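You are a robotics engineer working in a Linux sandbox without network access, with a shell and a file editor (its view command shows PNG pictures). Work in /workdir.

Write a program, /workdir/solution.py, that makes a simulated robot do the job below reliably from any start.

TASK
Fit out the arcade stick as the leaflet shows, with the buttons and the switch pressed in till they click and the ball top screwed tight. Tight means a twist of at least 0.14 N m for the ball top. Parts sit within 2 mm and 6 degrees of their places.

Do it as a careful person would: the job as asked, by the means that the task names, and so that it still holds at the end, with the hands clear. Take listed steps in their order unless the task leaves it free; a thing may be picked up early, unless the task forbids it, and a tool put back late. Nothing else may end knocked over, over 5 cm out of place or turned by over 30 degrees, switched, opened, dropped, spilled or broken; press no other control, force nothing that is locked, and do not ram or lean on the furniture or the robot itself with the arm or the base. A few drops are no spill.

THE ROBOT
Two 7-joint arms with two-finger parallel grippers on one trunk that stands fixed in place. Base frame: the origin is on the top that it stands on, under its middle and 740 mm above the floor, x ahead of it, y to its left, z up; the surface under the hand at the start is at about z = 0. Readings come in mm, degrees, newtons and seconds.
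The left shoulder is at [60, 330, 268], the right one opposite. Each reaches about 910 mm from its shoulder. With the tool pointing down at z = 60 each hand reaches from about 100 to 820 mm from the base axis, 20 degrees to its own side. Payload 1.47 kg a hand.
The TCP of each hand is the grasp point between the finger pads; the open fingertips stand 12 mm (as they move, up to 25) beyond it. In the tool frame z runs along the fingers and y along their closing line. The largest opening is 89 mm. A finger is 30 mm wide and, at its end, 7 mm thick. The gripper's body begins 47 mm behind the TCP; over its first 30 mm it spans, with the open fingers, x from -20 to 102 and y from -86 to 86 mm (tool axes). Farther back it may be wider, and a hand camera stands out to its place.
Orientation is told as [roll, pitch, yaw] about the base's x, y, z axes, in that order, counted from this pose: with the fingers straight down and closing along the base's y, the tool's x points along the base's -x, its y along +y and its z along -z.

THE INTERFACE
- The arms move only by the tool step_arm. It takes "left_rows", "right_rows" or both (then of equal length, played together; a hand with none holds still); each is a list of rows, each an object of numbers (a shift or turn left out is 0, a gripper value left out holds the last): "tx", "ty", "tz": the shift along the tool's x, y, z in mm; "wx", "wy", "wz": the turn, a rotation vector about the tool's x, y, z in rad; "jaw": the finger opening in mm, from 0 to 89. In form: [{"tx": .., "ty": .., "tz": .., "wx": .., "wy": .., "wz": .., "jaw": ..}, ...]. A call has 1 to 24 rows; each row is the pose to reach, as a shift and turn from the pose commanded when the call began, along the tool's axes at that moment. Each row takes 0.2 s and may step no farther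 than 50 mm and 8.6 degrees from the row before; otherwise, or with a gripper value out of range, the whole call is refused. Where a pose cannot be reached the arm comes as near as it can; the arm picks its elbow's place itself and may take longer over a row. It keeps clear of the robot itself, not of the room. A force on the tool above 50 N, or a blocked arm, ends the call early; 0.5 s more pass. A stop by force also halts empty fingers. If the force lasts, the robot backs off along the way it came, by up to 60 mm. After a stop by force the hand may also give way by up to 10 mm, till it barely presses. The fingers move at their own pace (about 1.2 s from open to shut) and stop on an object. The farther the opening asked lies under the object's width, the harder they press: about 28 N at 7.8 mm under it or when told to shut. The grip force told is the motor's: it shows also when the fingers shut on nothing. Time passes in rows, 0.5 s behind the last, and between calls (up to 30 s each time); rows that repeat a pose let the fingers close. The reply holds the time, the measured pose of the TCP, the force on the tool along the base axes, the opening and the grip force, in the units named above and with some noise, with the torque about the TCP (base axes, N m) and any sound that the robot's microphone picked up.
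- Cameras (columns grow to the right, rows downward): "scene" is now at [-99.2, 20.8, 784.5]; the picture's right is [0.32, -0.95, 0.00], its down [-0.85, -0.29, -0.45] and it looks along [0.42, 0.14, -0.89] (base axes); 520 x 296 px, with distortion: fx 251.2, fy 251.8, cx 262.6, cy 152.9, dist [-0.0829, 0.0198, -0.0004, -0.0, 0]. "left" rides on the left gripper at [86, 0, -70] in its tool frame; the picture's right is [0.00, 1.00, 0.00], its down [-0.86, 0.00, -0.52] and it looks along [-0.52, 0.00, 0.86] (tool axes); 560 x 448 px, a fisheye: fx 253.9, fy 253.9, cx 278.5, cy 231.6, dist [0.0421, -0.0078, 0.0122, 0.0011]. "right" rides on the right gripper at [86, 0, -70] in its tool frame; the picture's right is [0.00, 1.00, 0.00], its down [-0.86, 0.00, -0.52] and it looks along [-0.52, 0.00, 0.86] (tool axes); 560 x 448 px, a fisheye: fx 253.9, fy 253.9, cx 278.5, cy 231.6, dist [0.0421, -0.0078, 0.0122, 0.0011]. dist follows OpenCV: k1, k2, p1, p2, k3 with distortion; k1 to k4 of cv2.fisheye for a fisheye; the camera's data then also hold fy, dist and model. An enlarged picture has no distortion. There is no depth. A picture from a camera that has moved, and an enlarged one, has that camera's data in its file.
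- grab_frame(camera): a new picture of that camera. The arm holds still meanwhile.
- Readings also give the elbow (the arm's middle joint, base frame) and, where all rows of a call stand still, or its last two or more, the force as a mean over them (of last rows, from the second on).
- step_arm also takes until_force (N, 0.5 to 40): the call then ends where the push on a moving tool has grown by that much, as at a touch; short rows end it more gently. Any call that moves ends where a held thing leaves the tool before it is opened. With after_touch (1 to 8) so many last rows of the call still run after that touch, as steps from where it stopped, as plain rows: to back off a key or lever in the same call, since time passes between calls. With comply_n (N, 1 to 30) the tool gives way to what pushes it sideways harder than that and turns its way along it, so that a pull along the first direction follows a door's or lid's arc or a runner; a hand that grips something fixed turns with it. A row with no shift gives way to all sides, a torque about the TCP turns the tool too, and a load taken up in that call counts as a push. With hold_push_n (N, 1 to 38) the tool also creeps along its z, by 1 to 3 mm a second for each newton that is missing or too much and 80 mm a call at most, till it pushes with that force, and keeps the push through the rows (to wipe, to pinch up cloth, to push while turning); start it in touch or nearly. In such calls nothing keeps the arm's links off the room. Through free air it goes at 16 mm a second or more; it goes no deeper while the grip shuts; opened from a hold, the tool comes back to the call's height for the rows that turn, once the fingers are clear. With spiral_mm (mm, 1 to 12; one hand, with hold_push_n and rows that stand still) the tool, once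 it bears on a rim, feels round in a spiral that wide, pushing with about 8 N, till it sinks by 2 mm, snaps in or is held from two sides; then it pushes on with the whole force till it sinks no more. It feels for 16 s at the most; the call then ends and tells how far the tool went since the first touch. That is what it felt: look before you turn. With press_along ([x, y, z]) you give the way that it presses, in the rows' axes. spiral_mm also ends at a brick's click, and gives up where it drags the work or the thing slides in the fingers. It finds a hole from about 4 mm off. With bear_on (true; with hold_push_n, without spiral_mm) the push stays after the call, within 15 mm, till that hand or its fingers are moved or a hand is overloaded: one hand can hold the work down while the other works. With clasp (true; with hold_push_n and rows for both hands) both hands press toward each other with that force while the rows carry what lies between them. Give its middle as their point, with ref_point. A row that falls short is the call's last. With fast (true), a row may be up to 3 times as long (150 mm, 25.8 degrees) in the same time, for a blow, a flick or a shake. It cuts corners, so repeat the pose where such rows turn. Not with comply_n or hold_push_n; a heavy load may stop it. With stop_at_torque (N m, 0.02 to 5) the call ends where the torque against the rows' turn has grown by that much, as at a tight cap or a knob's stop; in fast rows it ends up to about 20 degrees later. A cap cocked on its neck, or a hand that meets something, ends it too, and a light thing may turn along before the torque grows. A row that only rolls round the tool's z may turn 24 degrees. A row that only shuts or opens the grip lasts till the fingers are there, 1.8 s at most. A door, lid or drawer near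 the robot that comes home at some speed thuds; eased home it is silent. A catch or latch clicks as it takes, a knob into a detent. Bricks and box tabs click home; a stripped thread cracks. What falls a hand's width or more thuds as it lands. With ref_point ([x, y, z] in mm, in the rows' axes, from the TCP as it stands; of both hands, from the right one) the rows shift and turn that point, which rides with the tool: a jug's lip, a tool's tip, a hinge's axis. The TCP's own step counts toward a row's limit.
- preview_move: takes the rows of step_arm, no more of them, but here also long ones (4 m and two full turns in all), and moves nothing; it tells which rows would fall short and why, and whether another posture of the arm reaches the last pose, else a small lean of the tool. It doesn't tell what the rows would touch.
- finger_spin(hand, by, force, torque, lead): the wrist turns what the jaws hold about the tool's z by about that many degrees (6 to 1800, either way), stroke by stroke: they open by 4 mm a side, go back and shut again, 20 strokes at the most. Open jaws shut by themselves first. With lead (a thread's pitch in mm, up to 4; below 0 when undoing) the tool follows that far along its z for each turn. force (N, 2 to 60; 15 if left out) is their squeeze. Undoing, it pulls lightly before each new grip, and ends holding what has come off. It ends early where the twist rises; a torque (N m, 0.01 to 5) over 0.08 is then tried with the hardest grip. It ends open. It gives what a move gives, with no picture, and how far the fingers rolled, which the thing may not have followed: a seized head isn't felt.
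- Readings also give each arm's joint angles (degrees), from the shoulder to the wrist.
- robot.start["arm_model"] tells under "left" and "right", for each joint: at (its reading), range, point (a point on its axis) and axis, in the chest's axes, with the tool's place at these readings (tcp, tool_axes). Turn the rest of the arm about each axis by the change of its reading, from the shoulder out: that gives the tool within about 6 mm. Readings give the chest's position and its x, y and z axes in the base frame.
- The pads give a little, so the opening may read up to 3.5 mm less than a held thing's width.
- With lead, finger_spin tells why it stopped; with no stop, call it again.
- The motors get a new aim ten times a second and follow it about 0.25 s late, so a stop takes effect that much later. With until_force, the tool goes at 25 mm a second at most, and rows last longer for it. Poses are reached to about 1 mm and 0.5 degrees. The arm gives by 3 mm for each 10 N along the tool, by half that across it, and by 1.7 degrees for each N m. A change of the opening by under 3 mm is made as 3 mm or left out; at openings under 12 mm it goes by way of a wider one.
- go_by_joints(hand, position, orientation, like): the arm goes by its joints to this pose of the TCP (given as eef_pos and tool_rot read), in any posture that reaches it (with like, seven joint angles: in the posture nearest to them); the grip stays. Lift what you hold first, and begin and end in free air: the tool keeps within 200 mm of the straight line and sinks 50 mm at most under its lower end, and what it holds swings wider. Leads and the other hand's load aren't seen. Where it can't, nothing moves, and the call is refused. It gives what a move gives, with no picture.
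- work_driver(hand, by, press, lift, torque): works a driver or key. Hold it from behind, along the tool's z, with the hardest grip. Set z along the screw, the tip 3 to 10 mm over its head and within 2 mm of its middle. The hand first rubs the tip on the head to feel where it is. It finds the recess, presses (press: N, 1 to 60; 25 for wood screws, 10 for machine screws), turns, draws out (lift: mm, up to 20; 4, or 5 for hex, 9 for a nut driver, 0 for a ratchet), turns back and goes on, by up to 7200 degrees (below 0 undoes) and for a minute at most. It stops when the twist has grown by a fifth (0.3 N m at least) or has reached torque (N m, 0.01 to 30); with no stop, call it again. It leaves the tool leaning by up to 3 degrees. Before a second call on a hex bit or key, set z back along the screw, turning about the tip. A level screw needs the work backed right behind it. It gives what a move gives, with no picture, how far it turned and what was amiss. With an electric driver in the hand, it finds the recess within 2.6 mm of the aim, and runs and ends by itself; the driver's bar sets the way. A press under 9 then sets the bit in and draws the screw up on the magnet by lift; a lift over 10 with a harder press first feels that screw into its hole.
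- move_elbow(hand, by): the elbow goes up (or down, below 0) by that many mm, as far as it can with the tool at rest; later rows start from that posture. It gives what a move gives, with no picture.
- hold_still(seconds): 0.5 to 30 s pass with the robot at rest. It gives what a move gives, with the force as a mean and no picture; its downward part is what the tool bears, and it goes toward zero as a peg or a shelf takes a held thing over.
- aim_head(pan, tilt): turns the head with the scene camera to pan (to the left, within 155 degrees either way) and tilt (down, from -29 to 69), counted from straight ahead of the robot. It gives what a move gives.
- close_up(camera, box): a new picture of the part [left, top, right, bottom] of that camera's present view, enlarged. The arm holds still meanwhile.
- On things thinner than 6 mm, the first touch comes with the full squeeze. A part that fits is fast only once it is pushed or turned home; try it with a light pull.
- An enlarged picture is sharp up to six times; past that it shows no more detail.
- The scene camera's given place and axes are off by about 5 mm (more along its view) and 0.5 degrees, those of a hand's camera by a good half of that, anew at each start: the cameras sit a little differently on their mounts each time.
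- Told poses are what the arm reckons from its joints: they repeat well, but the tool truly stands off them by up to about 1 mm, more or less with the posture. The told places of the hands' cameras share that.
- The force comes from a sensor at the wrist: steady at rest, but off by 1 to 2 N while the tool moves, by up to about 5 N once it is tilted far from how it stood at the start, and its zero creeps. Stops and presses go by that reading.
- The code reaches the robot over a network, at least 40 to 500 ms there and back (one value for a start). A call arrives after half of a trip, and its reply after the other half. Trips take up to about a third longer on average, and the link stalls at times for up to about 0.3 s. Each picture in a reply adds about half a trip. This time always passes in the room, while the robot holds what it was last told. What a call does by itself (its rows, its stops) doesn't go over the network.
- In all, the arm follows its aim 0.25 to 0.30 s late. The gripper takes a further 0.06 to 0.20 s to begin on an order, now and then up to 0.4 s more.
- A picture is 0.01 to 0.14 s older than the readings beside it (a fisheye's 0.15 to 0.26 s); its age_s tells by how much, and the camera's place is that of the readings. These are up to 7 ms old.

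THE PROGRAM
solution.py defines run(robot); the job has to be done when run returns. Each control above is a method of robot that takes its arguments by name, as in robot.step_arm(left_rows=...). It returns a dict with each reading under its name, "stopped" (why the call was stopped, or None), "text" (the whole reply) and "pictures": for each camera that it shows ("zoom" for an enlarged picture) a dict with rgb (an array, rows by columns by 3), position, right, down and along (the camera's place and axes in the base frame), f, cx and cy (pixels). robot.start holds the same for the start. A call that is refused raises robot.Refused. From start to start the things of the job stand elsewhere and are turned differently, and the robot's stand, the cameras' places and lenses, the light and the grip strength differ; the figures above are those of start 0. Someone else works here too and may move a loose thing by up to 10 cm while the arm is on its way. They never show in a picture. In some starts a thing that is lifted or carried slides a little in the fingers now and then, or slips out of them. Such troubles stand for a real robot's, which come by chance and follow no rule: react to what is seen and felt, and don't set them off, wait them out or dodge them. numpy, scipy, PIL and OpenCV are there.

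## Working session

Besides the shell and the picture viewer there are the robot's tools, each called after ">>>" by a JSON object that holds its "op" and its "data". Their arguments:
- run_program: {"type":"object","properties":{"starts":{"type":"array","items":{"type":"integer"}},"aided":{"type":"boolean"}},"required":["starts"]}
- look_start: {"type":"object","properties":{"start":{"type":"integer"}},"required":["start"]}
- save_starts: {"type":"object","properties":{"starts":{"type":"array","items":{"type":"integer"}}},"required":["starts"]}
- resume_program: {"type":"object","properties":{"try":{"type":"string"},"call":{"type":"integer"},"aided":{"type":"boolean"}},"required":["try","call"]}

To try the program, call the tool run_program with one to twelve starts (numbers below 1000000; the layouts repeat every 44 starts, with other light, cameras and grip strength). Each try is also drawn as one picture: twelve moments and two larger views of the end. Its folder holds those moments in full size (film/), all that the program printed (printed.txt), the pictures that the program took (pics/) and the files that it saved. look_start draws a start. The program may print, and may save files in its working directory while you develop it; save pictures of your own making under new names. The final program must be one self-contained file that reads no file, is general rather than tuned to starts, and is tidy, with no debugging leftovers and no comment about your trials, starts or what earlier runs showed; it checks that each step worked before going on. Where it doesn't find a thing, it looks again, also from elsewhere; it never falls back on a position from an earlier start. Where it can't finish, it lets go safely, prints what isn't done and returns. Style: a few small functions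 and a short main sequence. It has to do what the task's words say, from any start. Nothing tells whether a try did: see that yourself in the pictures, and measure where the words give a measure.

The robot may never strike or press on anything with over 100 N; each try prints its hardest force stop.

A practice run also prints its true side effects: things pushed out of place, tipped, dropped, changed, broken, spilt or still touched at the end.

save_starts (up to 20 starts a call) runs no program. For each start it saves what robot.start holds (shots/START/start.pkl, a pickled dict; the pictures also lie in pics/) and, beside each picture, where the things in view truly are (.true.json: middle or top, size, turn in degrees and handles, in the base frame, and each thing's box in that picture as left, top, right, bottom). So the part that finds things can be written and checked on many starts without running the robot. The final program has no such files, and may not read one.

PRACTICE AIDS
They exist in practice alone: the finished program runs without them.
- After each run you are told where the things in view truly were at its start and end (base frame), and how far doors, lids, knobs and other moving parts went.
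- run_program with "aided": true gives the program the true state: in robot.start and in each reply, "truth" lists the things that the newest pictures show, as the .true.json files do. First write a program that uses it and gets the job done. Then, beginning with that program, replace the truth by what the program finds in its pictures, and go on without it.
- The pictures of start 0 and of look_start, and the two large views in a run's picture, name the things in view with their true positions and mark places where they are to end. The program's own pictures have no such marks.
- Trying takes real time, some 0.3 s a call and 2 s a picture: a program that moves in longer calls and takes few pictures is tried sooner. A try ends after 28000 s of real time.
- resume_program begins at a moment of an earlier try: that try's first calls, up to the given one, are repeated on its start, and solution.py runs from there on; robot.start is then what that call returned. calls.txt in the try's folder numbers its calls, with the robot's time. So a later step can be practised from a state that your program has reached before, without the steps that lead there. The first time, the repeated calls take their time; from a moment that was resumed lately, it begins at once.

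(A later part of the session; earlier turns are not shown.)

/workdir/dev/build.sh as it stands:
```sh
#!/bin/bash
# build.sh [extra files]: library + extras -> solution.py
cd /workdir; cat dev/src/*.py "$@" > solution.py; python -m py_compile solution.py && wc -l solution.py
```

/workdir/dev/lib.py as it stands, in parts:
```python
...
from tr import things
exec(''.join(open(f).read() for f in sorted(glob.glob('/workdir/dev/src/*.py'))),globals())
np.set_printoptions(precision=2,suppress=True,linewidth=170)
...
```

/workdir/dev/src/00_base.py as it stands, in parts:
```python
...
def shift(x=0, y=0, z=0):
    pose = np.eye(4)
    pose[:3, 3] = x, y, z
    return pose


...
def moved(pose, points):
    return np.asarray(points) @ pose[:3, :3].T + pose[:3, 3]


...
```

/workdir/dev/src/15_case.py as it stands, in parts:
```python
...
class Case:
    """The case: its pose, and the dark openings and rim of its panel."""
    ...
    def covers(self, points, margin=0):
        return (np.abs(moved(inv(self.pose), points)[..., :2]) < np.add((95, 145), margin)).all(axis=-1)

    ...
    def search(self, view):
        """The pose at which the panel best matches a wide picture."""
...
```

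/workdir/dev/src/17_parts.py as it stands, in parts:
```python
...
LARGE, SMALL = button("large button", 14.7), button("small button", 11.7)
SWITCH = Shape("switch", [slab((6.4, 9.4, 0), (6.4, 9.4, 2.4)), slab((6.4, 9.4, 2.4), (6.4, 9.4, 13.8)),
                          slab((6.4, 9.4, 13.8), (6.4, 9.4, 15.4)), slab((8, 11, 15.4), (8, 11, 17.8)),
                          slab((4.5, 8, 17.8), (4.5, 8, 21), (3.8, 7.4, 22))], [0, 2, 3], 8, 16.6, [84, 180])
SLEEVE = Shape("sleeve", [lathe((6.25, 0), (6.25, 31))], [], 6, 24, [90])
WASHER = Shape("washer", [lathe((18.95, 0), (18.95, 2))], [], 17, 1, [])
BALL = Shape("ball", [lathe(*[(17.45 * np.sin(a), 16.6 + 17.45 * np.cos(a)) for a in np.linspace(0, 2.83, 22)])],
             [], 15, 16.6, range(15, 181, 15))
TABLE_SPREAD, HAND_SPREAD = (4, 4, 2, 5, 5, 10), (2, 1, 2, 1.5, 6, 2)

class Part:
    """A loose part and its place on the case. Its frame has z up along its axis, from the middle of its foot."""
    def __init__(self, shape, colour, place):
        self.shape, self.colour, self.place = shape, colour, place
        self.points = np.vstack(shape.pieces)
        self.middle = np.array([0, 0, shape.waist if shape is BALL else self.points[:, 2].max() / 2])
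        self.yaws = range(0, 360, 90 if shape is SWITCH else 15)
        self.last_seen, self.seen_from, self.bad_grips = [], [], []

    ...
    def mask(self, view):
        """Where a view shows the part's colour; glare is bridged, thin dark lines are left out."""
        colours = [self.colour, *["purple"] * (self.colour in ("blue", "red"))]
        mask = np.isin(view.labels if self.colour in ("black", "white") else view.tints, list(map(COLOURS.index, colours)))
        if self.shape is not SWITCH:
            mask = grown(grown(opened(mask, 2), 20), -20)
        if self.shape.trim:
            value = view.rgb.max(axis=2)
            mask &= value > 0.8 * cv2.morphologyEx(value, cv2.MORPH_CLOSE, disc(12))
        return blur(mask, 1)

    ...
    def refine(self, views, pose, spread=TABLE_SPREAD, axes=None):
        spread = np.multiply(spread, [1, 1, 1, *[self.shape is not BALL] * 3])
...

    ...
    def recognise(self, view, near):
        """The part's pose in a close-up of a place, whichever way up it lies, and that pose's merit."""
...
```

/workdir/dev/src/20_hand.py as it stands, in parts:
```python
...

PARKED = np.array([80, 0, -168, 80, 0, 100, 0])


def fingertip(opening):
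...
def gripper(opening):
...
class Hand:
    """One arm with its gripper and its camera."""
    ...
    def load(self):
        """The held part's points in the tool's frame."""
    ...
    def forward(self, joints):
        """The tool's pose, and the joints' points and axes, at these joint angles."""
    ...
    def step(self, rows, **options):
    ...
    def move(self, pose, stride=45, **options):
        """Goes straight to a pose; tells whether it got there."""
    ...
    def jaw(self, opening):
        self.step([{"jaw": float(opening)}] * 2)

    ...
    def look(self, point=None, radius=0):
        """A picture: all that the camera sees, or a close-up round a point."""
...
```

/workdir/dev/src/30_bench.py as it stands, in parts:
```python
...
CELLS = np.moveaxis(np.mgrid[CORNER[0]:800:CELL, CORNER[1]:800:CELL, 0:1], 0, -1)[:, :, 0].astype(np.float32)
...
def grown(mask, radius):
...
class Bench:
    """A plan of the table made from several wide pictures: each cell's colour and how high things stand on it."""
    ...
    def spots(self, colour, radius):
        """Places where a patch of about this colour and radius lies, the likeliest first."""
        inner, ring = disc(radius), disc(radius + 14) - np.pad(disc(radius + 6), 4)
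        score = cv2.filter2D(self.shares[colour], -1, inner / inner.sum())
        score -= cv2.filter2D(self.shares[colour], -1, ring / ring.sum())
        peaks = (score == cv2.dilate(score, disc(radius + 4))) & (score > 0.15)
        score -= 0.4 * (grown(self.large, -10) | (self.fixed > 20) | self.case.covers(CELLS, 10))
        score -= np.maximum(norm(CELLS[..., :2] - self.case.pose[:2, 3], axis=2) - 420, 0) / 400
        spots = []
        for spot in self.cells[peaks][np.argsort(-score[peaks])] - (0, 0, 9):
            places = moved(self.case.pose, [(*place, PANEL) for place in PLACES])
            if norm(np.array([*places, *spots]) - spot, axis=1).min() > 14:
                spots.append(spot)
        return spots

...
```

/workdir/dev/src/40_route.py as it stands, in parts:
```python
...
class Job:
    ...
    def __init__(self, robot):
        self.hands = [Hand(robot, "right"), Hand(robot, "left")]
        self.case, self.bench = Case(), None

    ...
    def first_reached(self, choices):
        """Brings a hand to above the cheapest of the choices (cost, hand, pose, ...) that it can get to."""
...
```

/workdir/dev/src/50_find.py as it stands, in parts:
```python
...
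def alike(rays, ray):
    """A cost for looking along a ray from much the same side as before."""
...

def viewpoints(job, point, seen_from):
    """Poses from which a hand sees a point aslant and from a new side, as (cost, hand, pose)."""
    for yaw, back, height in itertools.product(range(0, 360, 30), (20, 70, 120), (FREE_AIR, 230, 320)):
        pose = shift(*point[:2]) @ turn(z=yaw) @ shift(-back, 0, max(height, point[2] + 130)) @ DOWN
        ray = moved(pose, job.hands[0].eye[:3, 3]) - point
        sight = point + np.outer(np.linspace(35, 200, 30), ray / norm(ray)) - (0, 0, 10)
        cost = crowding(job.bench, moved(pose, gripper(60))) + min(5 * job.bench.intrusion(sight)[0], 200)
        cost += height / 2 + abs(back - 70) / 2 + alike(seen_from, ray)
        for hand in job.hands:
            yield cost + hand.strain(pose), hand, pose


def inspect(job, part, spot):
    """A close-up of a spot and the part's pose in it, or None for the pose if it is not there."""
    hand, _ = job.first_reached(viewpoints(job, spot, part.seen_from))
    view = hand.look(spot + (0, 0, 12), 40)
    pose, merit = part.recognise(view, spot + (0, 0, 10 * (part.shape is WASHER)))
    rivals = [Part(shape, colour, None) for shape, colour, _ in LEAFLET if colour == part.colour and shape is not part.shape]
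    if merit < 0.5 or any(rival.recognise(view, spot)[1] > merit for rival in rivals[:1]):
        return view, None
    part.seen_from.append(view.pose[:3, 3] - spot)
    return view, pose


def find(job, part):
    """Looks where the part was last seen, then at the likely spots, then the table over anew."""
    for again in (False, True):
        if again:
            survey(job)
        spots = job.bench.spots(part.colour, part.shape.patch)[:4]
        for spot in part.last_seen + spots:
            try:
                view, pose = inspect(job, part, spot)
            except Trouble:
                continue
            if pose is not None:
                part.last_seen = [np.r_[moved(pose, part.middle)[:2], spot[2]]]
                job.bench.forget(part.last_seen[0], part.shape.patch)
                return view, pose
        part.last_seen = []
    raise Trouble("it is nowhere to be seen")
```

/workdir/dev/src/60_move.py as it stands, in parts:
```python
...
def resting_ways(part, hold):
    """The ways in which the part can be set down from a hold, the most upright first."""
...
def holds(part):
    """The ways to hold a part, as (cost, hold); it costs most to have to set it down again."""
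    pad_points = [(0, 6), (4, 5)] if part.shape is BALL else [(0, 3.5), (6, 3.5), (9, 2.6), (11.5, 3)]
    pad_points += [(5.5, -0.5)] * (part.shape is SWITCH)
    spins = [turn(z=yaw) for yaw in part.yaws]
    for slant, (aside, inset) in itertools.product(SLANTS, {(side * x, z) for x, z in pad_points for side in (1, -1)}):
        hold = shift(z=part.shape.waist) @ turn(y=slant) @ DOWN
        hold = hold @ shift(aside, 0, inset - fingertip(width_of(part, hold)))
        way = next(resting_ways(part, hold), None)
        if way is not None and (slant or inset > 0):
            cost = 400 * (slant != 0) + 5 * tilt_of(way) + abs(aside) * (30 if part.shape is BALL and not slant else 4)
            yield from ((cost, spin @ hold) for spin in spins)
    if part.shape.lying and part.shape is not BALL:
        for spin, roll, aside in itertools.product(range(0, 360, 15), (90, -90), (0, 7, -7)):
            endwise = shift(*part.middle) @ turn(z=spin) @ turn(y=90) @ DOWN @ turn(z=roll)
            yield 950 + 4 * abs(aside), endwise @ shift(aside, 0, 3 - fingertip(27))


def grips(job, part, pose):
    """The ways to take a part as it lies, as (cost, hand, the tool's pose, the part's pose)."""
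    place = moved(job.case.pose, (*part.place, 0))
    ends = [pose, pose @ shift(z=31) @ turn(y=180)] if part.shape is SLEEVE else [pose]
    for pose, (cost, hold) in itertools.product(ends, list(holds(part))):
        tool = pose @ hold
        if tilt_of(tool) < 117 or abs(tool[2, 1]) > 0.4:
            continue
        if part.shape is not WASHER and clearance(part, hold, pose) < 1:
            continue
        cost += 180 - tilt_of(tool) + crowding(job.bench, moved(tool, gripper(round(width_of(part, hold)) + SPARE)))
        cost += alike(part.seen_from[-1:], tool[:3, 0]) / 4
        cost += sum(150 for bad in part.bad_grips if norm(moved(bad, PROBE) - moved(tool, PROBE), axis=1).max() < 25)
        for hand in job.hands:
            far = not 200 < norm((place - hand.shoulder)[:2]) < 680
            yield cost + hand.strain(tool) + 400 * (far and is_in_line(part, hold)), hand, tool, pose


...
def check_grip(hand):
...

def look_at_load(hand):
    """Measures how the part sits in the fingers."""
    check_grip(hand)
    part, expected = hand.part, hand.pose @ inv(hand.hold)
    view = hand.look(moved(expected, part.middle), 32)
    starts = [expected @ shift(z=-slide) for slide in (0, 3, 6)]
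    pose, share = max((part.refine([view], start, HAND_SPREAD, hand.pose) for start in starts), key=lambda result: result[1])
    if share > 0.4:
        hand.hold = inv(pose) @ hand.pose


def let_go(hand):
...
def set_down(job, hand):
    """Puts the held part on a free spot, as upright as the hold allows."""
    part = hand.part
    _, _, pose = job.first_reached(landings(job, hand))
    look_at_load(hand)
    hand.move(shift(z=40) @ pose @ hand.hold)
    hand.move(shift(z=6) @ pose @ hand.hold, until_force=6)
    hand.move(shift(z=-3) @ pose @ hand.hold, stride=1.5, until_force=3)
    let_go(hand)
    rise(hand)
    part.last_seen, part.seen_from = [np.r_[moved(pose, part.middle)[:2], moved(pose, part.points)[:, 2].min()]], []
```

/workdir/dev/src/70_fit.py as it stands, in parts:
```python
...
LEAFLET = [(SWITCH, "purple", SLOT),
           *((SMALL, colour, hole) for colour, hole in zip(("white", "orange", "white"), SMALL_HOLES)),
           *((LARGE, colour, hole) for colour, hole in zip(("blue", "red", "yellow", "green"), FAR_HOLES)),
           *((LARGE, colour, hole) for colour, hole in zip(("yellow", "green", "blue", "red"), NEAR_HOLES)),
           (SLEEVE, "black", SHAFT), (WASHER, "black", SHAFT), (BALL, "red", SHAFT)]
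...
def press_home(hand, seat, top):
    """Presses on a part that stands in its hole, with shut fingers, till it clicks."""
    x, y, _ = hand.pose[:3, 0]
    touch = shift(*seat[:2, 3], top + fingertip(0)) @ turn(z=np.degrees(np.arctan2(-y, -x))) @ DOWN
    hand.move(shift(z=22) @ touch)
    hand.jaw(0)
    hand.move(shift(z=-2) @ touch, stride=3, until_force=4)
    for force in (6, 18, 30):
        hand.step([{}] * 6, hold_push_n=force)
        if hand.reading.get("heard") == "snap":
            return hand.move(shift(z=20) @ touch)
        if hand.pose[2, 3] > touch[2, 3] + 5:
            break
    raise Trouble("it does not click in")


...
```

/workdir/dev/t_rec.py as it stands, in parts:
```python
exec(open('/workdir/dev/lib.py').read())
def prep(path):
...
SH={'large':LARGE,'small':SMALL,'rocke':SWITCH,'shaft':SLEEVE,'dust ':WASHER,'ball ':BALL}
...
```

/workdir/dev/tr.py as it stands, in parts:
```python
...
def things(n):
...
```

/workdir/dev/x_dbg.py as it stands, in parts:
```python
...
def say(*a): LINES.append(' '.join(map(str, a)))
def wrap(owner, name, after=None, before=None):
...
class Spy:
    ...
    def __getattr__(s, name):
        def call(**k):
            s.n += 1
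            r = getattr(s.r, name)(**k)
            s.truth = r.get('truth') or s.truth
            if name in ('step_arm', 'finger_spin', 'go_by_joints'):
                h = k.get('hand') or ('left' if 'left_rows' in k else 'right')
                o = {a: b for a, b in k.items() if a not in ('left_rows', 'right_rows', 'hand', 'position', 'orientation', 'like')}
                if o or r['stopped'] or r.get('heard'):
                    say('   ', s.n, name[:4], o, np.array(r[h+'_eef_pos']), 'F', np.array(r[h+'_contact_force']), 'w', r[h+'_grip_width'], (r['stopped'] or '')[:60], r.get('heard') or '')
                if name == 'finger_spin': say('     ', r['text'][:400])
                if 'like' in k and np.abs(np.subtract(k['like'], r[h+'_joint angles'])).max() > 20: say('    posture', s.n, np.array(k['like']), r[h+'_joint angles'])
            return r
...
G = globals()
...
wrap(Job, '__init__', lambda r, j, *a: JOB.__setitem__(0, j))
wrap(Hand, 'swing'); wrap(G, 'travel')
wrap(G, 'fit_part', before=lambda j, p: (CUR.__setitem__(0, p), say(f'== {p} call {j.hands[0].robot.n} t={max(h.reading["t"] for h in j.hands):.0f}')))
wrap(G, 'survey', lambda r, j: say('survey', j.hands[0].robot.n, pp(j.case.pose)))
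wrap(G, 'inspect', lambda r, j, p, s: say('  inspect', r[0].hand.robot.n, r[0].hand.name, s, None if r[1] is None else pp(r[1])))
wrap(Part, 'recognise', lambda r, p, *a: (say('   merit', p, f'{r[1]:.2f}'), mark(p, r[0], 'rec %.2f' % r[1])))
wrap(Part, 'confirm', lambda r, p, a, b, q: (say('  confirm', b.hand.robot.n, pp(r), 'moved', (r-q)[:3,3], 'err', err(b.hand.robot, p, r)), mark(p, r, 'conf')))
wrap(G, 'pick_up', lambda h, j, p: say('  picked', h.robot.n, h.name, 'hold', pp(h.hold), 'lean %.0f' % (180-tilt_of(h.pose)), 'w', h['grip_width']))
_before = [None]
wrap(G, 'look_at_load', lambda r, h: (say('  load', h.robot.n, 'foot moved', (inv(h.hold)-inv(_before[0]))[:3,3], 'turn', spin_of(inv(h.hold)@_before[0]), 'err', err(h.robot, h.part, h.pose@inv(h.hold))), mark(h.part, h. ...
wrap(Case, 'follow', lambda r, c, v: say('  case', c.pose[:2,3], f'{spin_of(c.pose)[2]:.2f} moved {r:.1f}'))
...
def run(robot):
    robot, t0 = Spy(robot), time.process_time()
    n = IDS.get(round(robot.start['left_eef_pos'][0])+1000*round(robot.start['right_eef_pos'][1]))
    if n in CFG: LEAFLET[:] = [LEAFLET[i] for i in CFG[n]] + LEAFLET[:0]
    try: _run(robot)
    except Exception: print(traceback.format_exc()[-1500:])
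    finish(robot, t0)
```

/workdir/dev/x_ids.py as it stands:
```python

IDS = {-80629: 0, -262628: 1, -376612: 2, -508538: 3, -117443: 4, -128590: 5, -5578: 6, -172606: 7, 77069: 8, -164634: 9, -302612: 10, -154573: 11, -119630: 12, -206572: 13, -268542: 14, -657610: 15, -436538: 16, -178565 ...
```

View /tmp/m.png

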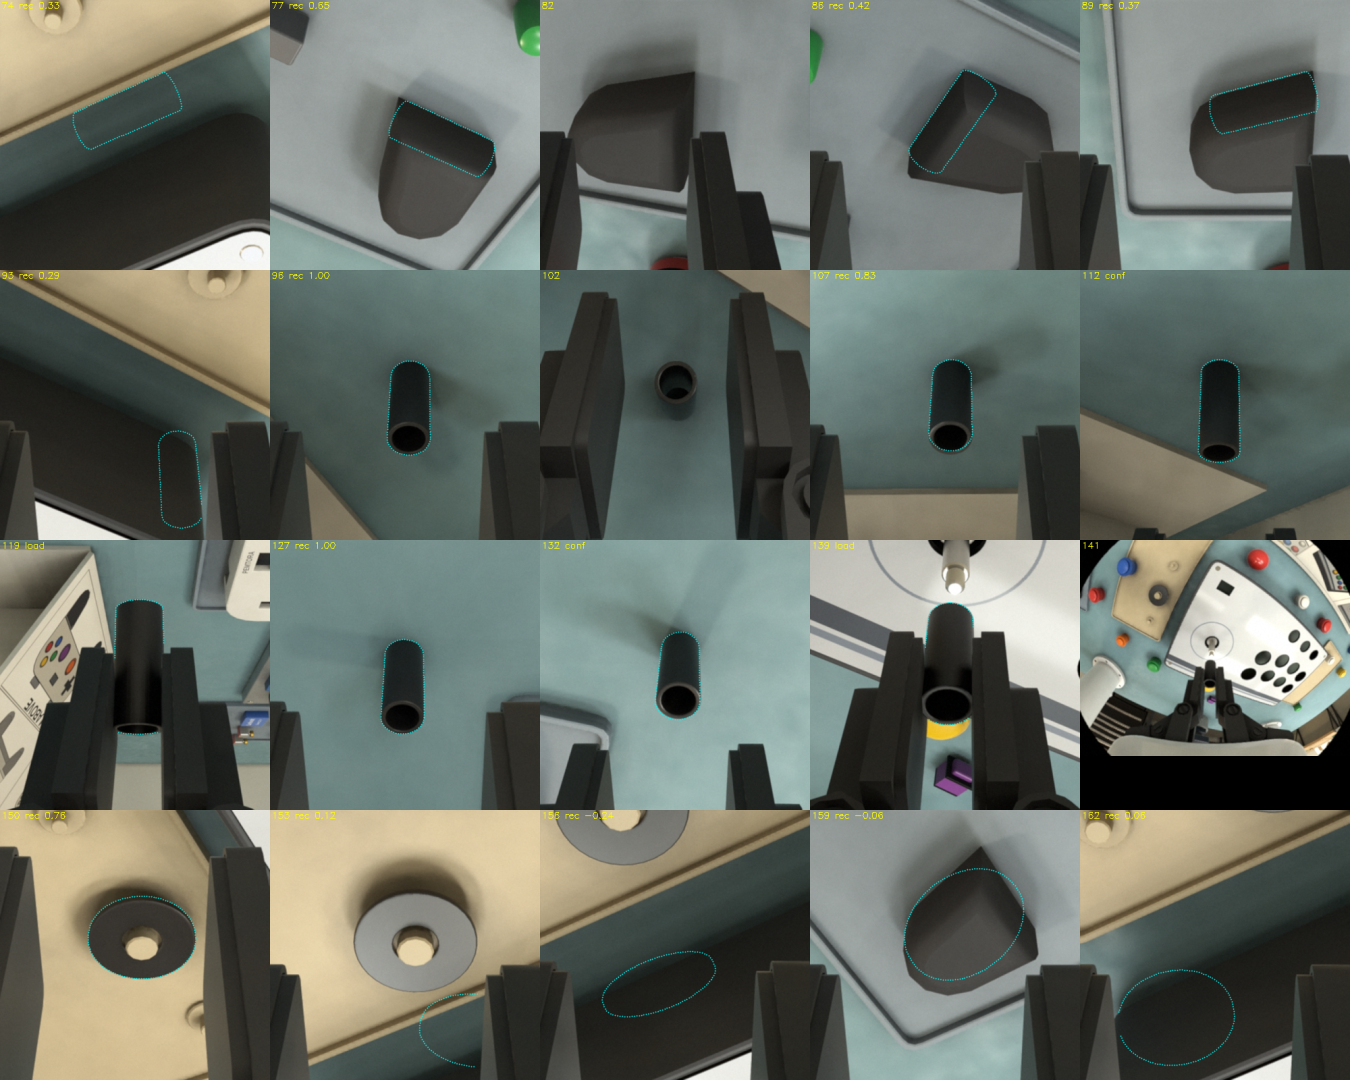

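```bash
cd /workdir; cat > dev/ed.py <<'E'
import glob
def sub(a,b,f=None):
    fs=[g for g in glob.glob('/workdir/dev/src/*.py')+['/workdir/dev/x_dbg.py'] if a in open(g).read() and (f is None or f in g)]
    assert len(fs)==1,(fs,a); s=open(fs[0]).read(); assert s.count(a)==1,(s.count(a),a); open(fs[0],'w').write(s.replace(a,b))
def func(name,text,f=None):
    """replace a whole top-level function or method"""
    import re
    pat=re.compile(r'^( *)def '+name+r'\(.*?\n(?=\n*(?:\Z|(?!\1 )[ ]*\S))',re.S|re.M)
    fs=[g for g in glob.glob('/workdir/dev/src/*.py') if pat.search(open(g).read()) and (f is None or f in g)]
    assert len(fs)==1,(fs,name); s=open(fs[0]).read(); assert len(pat.findall(s))==1,name
    open(fs[0],'w').write(pat.sub(lambda m:text.lstrip('\n'),s))
E
python - <<'E'
import sys; sys.path.insert(0,'/workdir/dev')
from ed import *
sub('''        way = next(resting_ways(part, hold), None)
        if way''','''        way = next(resting_ways(part, hold), None) if slant else np.eye(4)
        if way''')
sub('''        colours = [self.colour, *["purple"] * (self.colour in ("blue", "red"))]
''','''        colours = [self.colour, *["purple"] * (self.colour in ("blue", "red")), *["white"] * (self.shape is WASHER)]
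''')
func('look_at_load','''
def look_at_load(hand):
    """Measures how the part has slid or turned in the fingers, taking the simplest change that fits."""
    check_grip(hand)
    part, expected = hand.part, hand.pose @ inv(hand.hold)
    view = hand.look(moved(expected, part.middle), 32)
    fits = [part.refine([view], shift(z=-slide) @ expected, spread, hand.pose) for spread in SLIPS for slide in (0, 3, 6)]
    best = max(share for _, share in fits)
    if best > 0.4:
        hand.hold = inv(next(pose for pose, share in fits if share > best - 0.12)) @ hand.pose
''')
sub('''TABLE_SPREAD, HAND_SPREAD = (4, 4, 2, 5, 5, 10), (2, 1, 2, 1.5, 6, 2)''','''TABLE_SPREAD = (4, 4, 2, 5, 5, 10)
SLIPS = [(0, 1, 2, 0, 0, 0), (0, 1, 2, 0, 6, 0), (2, 1, 2, 0, 6, 0)]''')
sub('''        self.last_seen, self.seen_from, self.bad_grips = [], [], []''','''        self.last_seen, self.bad_grips = [], []''')
sub('''        self.case, self.bench = Case(), None''','''        self.case, self.bench, self.looks = Case(), None, []''')
sub('''def viewpoints(job, point, seen_from):
    """Poses from which a hand sees a point aslant and from a new side, as (cost, hand, pose)."""
''','''def viewpoints(job, point):
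    """Poses from which a hand sees a point aslant and from a new side, as (cost, hand, pose)."""
    seen_from = [ray for spot, ray in job.looks if norm(spot - point) < 25]
''')
sub('moved(pose, gripper(60))','moved(pose, gripper(OPEN))')
sub('''PARKED = np.array([80, 0, -168, 80, 0, 100, 0])
''','''PARKED = np.array([80, 0, -168, 80, 0, 100, 0])
OPEN = 70
''')
func('inspect','''
def inspect(job, part, spot):
    """A close-up of a spot and the part's pose in it, or None for the pose if it is not there."""
    hand, _ = job.first_reached(viewpoints(job, spot))
    hand.jaw(OPEN)
    view = hand.look(spot + (0, 0, 12), 40)
    job.looks.append((spot, view.pose[:3, 3] - spot))
    pose, merit = part.recognise(view, spot + (0, 0, 10 * (part.shape is WASHER)))
    rivals = [Part(shape, colour, None) for shape, colour, _ in LEAFLET if colour == part.colour and shape is not part.shape]
    if merit < 0.5 or any(rival.recognise(view, spot)[1] > merit for rival in rivals[:1]):
        return view, None
    return view, pose
''')
sub('''        self.step([{"jaw": float(opening)}] * 2)''','''        if abs(opening - self["grip_width"]) > 2:
            self.step([{"jaw": float(opening)}] * 2)''')
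sub('alike(part.seen_from[-1:], tool[:3, 0]) / 4','alike([job.looks[-1][1]], tool[:3, 0]) / 4')
sub('''    part.last_seen, part.seen_from = [np.r_[moved(pose, part.middle)[:2], moved(pose, part.points)[:, 2].min()]], []''','''    part.last_seen = [np.r_[moved(pose, part.middle)[:2], moved(pose, part.points)[:, 2].min()]]''')
sub('''    for force in (6, 18, 30):
        hand.step([{}] * 6, hold_push_n=force)
        if hand.reading.get("heard") == "snap":
            return hand.move(shift(z=20) @ touch)
        if hand.pose[2, 3] > touch[2, 3] + 5:
            break
''','''    for force in (18, 30) if hand.pose[2, 3] < touch[2, 3] + 5 else ():
        hand.step([{}] * 6, hold_push_n=force)
        if hand.reading.get("heard") == "snap":
            return
''')
# debug
sub("""            s.n += 1
""","""            s.n += 1
            if s.n > BUDGET: raise KeyboardInterrupt
""")
sub("    except Exception: print","    except KeyboardInterrupt: print('budget')\n    except Exception: print")
sub("wrap(Hand, 'swing'); wrap(G, 'travel')","""wrap(G, 'travel')
_swing = Hand.swing
def swing(h, joints, pose=None):
    try: return _swing(h, joints, pose)
    except Trouble as e:
        say('  ! swing', h.robot.n, h.name, str(e)[:30], np.round(h['joint angles']), '->', np.round(joints), h.forward(joints)[0][:3,3]); raise
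Hand.swing = swing""")
E
cat > dev/t_spots.py <<'E'
exec(open('/workdir/dev/t_rec.py').read().split("if __name__")[0])
def bench_of(path):
    H,V,s=load(path)
    if isinstance(V[0].tag,str) or V[0].tag[0]!='call':
        H,V,c=prep(path); S=[v for v in V if v.tag=='survey']
    else:
        S=V[:6]+V[10:16]; c=Case(); c.pose=V[20].x['case']
    return H,V,c,Bench(S,c,list(H.values())),S
if __name__=='__main__':
  for path in sorted(glob.glob('runs/017_start*/views.pkl')+glob.glob('runs/019_start*/views.pkl')+[p for a in sys.argv[1:] for p in glob.glob(f'runs/{a}*/views.pkl')]):
    n=int(path.split('start')[1].split('/')[0]); H,V,c,b,S=bench_of(path); T=things(n); out=[]
    for sh,col,cnt in [(SWITCH,'purple',1),(SMALL,'white',2),(SMALL,'orange',1)]+[(LARGE,c_,2) for c_ in ('blue','red','yellow','green')]+[(SLEEVE,'black',1),(WASHER,'black',1),(BALL,'red',1)]:
        sp=b.spots(col,sh.patch); P=[np.array(t['centre']) for t in T if 'centre' in t and SH.get(t['name'][:5]) is sh]
        r=[i for i,s in enumerate(sp) if min([norm((s-p)[:2]) for p in P]+[99])<16]
        out.append(f'{col[:2]}{sh.name[:2]}{r[:cnt]}')
    print(n,*out)
E
cat dev/tr.py; python dev/t_spots.py
```

```text
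import json,glob
def things(n):
    out={}
    for f in glob.glob(f'/workdir/shots/{n}/pics/*.true.json'):
        t=json.load(open(f)); t=t if isinstance(t,list) else t.get('things',t)
        for x in t: out[(x['name'],str(x.get('centre',x.get('top'))))]=x
    return list(out.values())
10 pusw[0] whsm[0, 1] orsm[0] blla[0, 1] rela[0, 1] yela[0, 1] grla[0, 1] blsl[0] blwa[1] reba[2]
16 pusw[0] whsm[0, 1] orsm[0] blla[0, 1] rela[0, 1] yela[0, 1] grla[0, 1] blsl[0] blwa[0] reba[2]
17 pusw[0] whsm[0, 1] orsm[0] blla[0, 1] rela[0, 1] yela[0, 1] grla[0, 1] blsl[0] blwa[1] reba[2]
4 pusw[0] whsm[0, 1] orsm[0] blla[0, 1] rela[0, 1] yela[0, 1] grla[0, 1] blsl[0] blwa[0] reba[2]
3 pusw[0] whsm[0, 1] orsm[0] blla[0, 1] rela[0, 2] yela[0, 1] grla[0, 1] blsl[0] blwa[1] reba[0]
9 pusw[0] whsm[0, 1] orsm[0] blla[0, 1] rela[1, 2] yela[0, 1] grla[0, 1] blsl[2] blwa[1] reba[0]
```

```bash
cd /workdir; python - <<'E'
import sys; sys.path.insert(0,'/workdir/dev')
from ed import *
sub('''        score = cv2.filter2D(self.shares[colour], -1, inner / inner.sum())
        score -= cv2.filter2D(self.shares[colour], -1, ring / ring.sum())
''','''        share = np.where(self.case.covers(CELLS, 4) & (colour == "black") & (self.shares["white"] > 0.5), 1, self.shares[colour])
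        score = cv2.filter2D(share, -1, inner / inner.sum()) - cv2.filter2D(share, -1, ring / ring.sum())
''')
sub('''        score -= 0.4 * (grown(self.large, -10) | (self.fixed > 20) | self.case.covers(CELLS, 10))''','''        score -= 0.6 * (grown(self.large, -6) | (self.fixed > 20) | self.case.covers(CELLS, 16))''')
sub('part.shape.patch)[:4]','part.shape.patch)[:5]')
E
python dev/t_spots.py; cat > dev/x_cfg.py <<'E'

CFG = {n: [12,13,14] for n in (9,16,1,19)}
BUDGET = 300
E
dev/build.sh dev/x_ids.py dev/x_cfg.py dev/x_dbg.py
```

```text
10 pusw[0] whsm[0, 1] orsm[0] blla[0, 1] rela[0, 1] yela[0, 1] grla[0, 1] blsl[0] blwa[1] reba[2]
16 pusw[0] whsm[0, 1] orsm[0] blla[0, 1] rela[0, 1] yela[0, 1] grla[0, 1] blsl[0] blwa[0] reba[2]
17 pusw[0] whsm[0, 1] orsm[0] blla[0, 1] rela[0, 1] yela[0, 1] grla[0, 1] blsl[0] blwa[1] reba[2]
4 pusw[0] whsm[0, 1] orsm[0] blla[0, 1] rela[0, 1] yela[0, 1] grla[0, 1] blsl[0] blwa[0] reba[2]
3 pusw[0] whsm[0, 1] orsm[0] blla[0, 1] rela[0, 2] yela[0, 1] grla[0, 1] blsl[0] blwa[1] reba[0]
9 pusw[0] whsm[0, 1] orsm[0] blla[0, 1] rela[1, 2] yela[0, 1] grla[0, 1] blsl[1] blwa[1] reba[0]
1272 solution.py
```

```bash
cd /workdir; python - <<'E'
import sys; sys.path.insert(0,'/workdir/dev')
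from ed import *
sub("    if n in CFG: LEAFLET[:] = [LEAFLET[i] for i in CFG[n]] + LEAFLET[:0]\n","""    if n in CFG:
        fp = G['fit_part']; keys = [(LEAFLET[i][0].name, LEAFLET[i][2]) for i in CFG[n]]
        G['fit_part'] = lambda j, p: fp(j, p) if (p.shape.name, p.place) in keys else True
""")
E
dev/build.sh dev/x_ids.py dev/x_cfg.py dev/x_dbg.py
```

```text
1274 solution.py
```

>>> {"op": "run_program", "data": {"starts": [9,16,1,19], "aided": true}}

```text
start 9: the program ran to its end; ended at 531 s after 204 calls; force stops 0; side effects: none; picture: runs/020_start9/film.png
truly, at the start (base frame, mm): shaft sleeve middle [645.0, 251.0, 16.0], turned 178.0 degrees; dust washer middle [344.0, 224.0, 13.0], turned 88.0 degrees; large arcade button middle [513.0, -293.0, 14.0], turned -114.0 degrees; large arcade button middle [293.0, 369.0, 14.0], turned 109.0 degrees; large arcade button middle [206.0, 51.0, 14.0], turned 42.0 degrees; large arcade button middle [196.0, 187.0, 14.0], turned 7.0 degrees; large arcade button middle [439.0, -337.0, 14.0], turned 8.0 degrees; large arcade button middle [237.0, -305.0, 14.0], turned -82.0 degrees; large arcade button middle [370.0, 301.0, 18.0], turned -66.0 degrees; large arcade button middle [477.0, -94.0, 14.0], turned -65.0 degrees; small arcade button middle [471.0, -2.0, 14.0], turned 104.0 degrees; small arcade button middle [220.0, 277.0, 14.0], turned 12.0 degrees; small arcade button middle [433.0, -201.0, 18.0], turned 144.0 degrees; rocker switch middle [149.0, 11.0, 8.0], turned 82.0 degrees; ball top middle [475.0, 110.0, 17.0], turned -149.0 degrees; kitting tray middle [352.0, -225.0, 4.0], turned -90.0 degrees
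truly, at the end (base frame, mm): shaft sleeve middle [328.0, 108.0, 68.0], turned -21.0 degrees; dust washer middle [328.0, 109.0, 56.0], turned 41.0 degrees; large arcade button middle [513.0, -293.0, 14.0], turned -114.0 degrees; large arcade button middle [293.0, 369.0, 14.0], turned 109.0 degrees; large arcade button middle [206.0, 51.0, 14.0], turned 42.0 degrees; large arcade button middle [196.0, 187.0, 14.0], turned 7.0 degrees; large arcade button middle [439.0, -337.0, 14.0], turned 8.0 degrees; large arcade button middle [237.0, -305.0, 14.0], turned -82.0 degrees; large arcade button middle [369.0, 302.0, 18.0], turned -66.0 degrees; large arcade button middle [477.0, -94.0, 14.0], turned -65.0 degrees; small arcade button middle [471.0, -2.0, 14.0], turned 104.0 degrees; small arcade button middle [220.0, 277.0, 14.0], turned 12.0 degrees; small arcade button middle [433.0, -201.0, 18.0], turned 144.0 degrees; rocker switch middle [149.0, 11.0, 8.0], turned 82.0 degrees; ball top middle [328.0, 108.0, 101.0], turned 64.0 degrees; arcade stick case middle [340.0, 20.0, 46.0], turned -90.0 degrees
the black sleeve: no hand gets there
the black sleeve: no hand gets there
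the black sleeve: it is not as it first seemed
the black sleeve: it is not as it first seemed
The stick is fitted out.

start 16: the program ran to its end; ended at 468 s after 300 calls; force stops 0; side effects: none; picture: runs/020_start16/film.png
truly, at the start (base frame, mm): shaft sleeve middle [244.0, 166.0, 10.0], turned -88.0 degrees; dust washer middle [303.0, 180.0, 13.0], turned 89.0 degrees; large arcade button middle [203.0, -298.0, 18.0], turned 13.0 degrees; large arcade button middle [130.0, -33.0, 14.0], turned 10.0 degrees; large arcade button middle [324.0, -406.0, 14.0], turned -151.0 degrees; large arcade button middle [114.0, 167.0, 14.0], turned -44.0 degrees; large arcade button middle [327.0, -226.0, 18.0], turned 88.0 degrees; large arcade button middle [91.0, -174.0, 14.0], turned 180.0 degrees; large arcade button middle [95.0, 52.0, 14.0], turned -142.0 degrees; large arcade button middle [517.0, -356.0, 14.0], turned -134.0 degrees; small arcade button middle [424.0, -72.0, 14.0], turned -28.0 degrees; small arcade button middle [298.0, 325.0, 14.0], turned 140.0 degrees; small arcade button middle [392.0, -282.0, 18.0], turned 16.0 degrees; rocker switch middle [233.0, -366.0, 8.0], turned -45.0 degrees; ball top middle [224.0, 344.0, 17.0], turned 174.0 degrees; leaflet middle [574.0, -81.0, 133.0], turned -88.0 degrees
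truly, at the end (base frame, mm): dust washer middle [278.0, 59.0, 81.0], turned -153.0 degrees; large arcade button middle [203.0, -298.0, 18.0], turned 13.0 degrees; large arcade button middle [130.0, -33.0, 14.0], turned 10.0 degrees; large arcade button middle [324.0, -406.0, 14.0], turned -151.0 degrees; large arcade button middle [114.0, 167.0, 14.0], turned -44.0 degrees; large arcade button middle [327.0, -226.0, 18.0], turned 88.0 degrees; large arcade button middle [91.0, -174.0, 14.0], turned 180.0 degrees; large arcade button middle [95.0, 52.0, 14.0], turned -142.0 degrees; large arcade button middle [517.0, -356.0, 14.0], turned -134.0 degrees; small arcade button middle [424.0, -72.0, 14.0], turned -28.0 degrees; small arcade button middle [298.0, 325.0, 14.0], turned 140.0 degrees; small arcade button middle [392.0, -282.0, 18.0], turned 16.0 degrees; rocker switch middle [233.0, -366.0, 8.0], turned -45.0 degrees; ball top middle [224.0, 344.0, 17.0], turned 174.0 degrees; arcade stick case middle [290.0, -30.0, 46.0], turned -90.0 degrees; kitting tray middle [330.0, 208.0, 9.0], turned -90.0 degrees
the black washer: it does not go in
the black washer: it is nowhere to be seen
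budget

start 1: the program ran to its end; ended at 526 s after 230 calls; force stops 0; side effects: none; picture: runs/020_start1/film.png
truly, at the start (base frame, mm): shaft sleeve middle [347.0, 313.0, 6.0], turned 0.0 degrees; dust washer middle [284.0, 200.0, 13.0], turned 91.0 degrees; large arcade button middle [413.0, -381.0, 14.0], turned -104.0 degrees; large arcade button middle [123.0, -27.0, 14.0], turned 138.0 degrees; large arcade button middle [298.0, -426.0, 14.0], turned 45.0 degrees; large arcade button middle [140.0, 104.0, 14.0], turned 118.0 degrees; large arcade button middle [473.0, -318.0, 14.0], turned 0.0 degrees; large arcade button middle [406.0, -252.0, 18.0], turned 20.0 degrees; large arcade button middle [398.0, 257.0, 18.0], turned -65.0 degrees; large arcade button middle [439.0, -57.0, 14.0], turned 172.0 degrees; small arcade button middle [144.0, -157.0, 14.0], turned 87.0 degrees; small arcade button middle [423.0, 25.0, 14.0], turned -50.0 degrees; small arcade button middle [23.0, -171.0, 14.0], turned -43.0 degrees; rocker switch middle [296.0, -261.0, 12.0], turned -43.0 degrees; ball top middle [55.0, 217.0, 17.0], turned -180.0 degrees; kitting tray middle [308.0, -274.0, 4.0], turned -90.0 degrees
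truly, at the end (base frame, mm): shaft sleeve middle [279.0, 59.0, 68.0], turned 85.0 degrees; dust washer middle [279.0, 59.0, 56.0], turned -129.0 degrees; large arcade button middle [413.0, -381.0, 14.0], turned -104.0 degrees; large arcade button middle [123.0, -27.0, 14.0], turned 138.0 degrees; large arcade button middle [298.0, -426.0, 14.0], turned 45.0 degrees; large arcade button middle [140.0, 104.0, 14.0], turned 118.0 degrees; large arcade button middle [473.0, -318.0, 14.0], turned 0.0 degrees; large arcade button middle [406.0, -252.0, 18.0], turned 20.0 degrees; large arcade button middle [398.0, 255.0, 18.0], turned -65.0 degrees; large arcade button middle [439.0, -57.0, 14.0], turned 172.0 degrees; small arcade button middle [144.0, -157.0, 14.0], turned 87.0 degrees; small arcade button middle [423.0, 25.0, 14.0], turned -50.0 degrees; small arcade button middle [23.0, -171.0, 14.0], turned -43.0 degrees; rocker switch middle [296.0, -261.0, 12.0], turned -43.0 degrees; ball top middle [278.0, 58.0, 101.0], turned -27.0 degrees; arcade stick case middle [290.0, -30.0, 46.0], turned -90.0 degrees
the black sleeve: it is not as it first seemed
the red ball: no hand gets there
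The stick is fitted out.

start 19: the program ran to its end; ended at 299 s after 166 calls; force stops 0; side effects: none; picture: runs/020_start19/film.png
truly, at the start (base frame, mm): shaft sleeve middle [530.0, 311.0, 16.0], turned 137.0 degrees; dust washer middle [343.0, 226.0, 13.0], turned 86.0 degrees; large arcade button middle [408.0, -178.0, 18.0], turned 140.0 degrees; large arcade button middle [109.0, 157.0, 14.0], turned 37.0 degrees; large arcade button middle [197.0, -236.0, 14.0], turned 47.0 degrees; large arcade button middle [493.0, 113.0, 14.0], turned 5.0 degrees; large arcade button middle [272.0, -256.0, 18.0], turned 55.0 degrees; large arcade button middle [255.0, -350.0, 14.0], turned 119.0 degrees; large arcade button middle [192.0, 134.0, 14.0], turned -104.0 degrees; large arcade button middle [320.0, -358.0, 14.0], turned 5.0 degrees; small arcade button middle [171.0, -21.0, 14.0], turned 91.0 degrees; small arcade button middle [224.0, 375.0, 14.0], turned -121.0 degrees; small arcade button middle [490.0, -230.0, 14.0], turned 0.0 degrees; rocker switch middle [409.0, -338.0, 8.0], turned -96.0 degrees; ball top middle [438.0, 393.0, 17.0], turned -168.0 degrees; kitting tray middle [360.0, -216.0, 4.0], turned -88.0 degrees
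truly, at the end (base frame, mm): shaft sleeve middle [328.0, 108.0, 68.0], turned 157.0 degrees; dust washer middle [327.0, 107.0, 56.0], turned 66.0 degrees; large arcade button middle [408.0, -178.0, 18.0], turned 140.0 degrees; large arcade button middle [109.0, 157.0, 14.0], turned 37.0 degrees; large arcade button middle [197.0, -236.0, 14.0], turned 47.0 degrees; large arcade button middle [493.0, 113.0, 14.0], turned 5.0 degrees; large arcade button middle [272.0, -256.0, 18.0], turned 55.0 degrees; large arcade button middle [255.0, -350.0, 14.0], turned 119.0 degrees; large arcade button middle [192.0, 134.0, 14.0], turned -104.0 degrees; large arcade button middle [320.0, -358.0, 14.0], turned 5.0 degrees; small arcade button middle [171.0, -21.0, 14.0], turned 91.0 degrees; small arcade button middle [224.0, 375.0, 14.0], turned -121.0 degrees; small arcade button middle [490.0, -230.0, 14.0], turned 0.0 degrees; rocker switch middle [409.0, -338.0, 8.0], turned -96.0 degrees; ball top middle [291.0, 161.0, 72.0], turned 91.0 degrees; arcade stick case middle [340.0, 20.0, 46.0], turned -90.0 degrees
The stick is fitted out.
```

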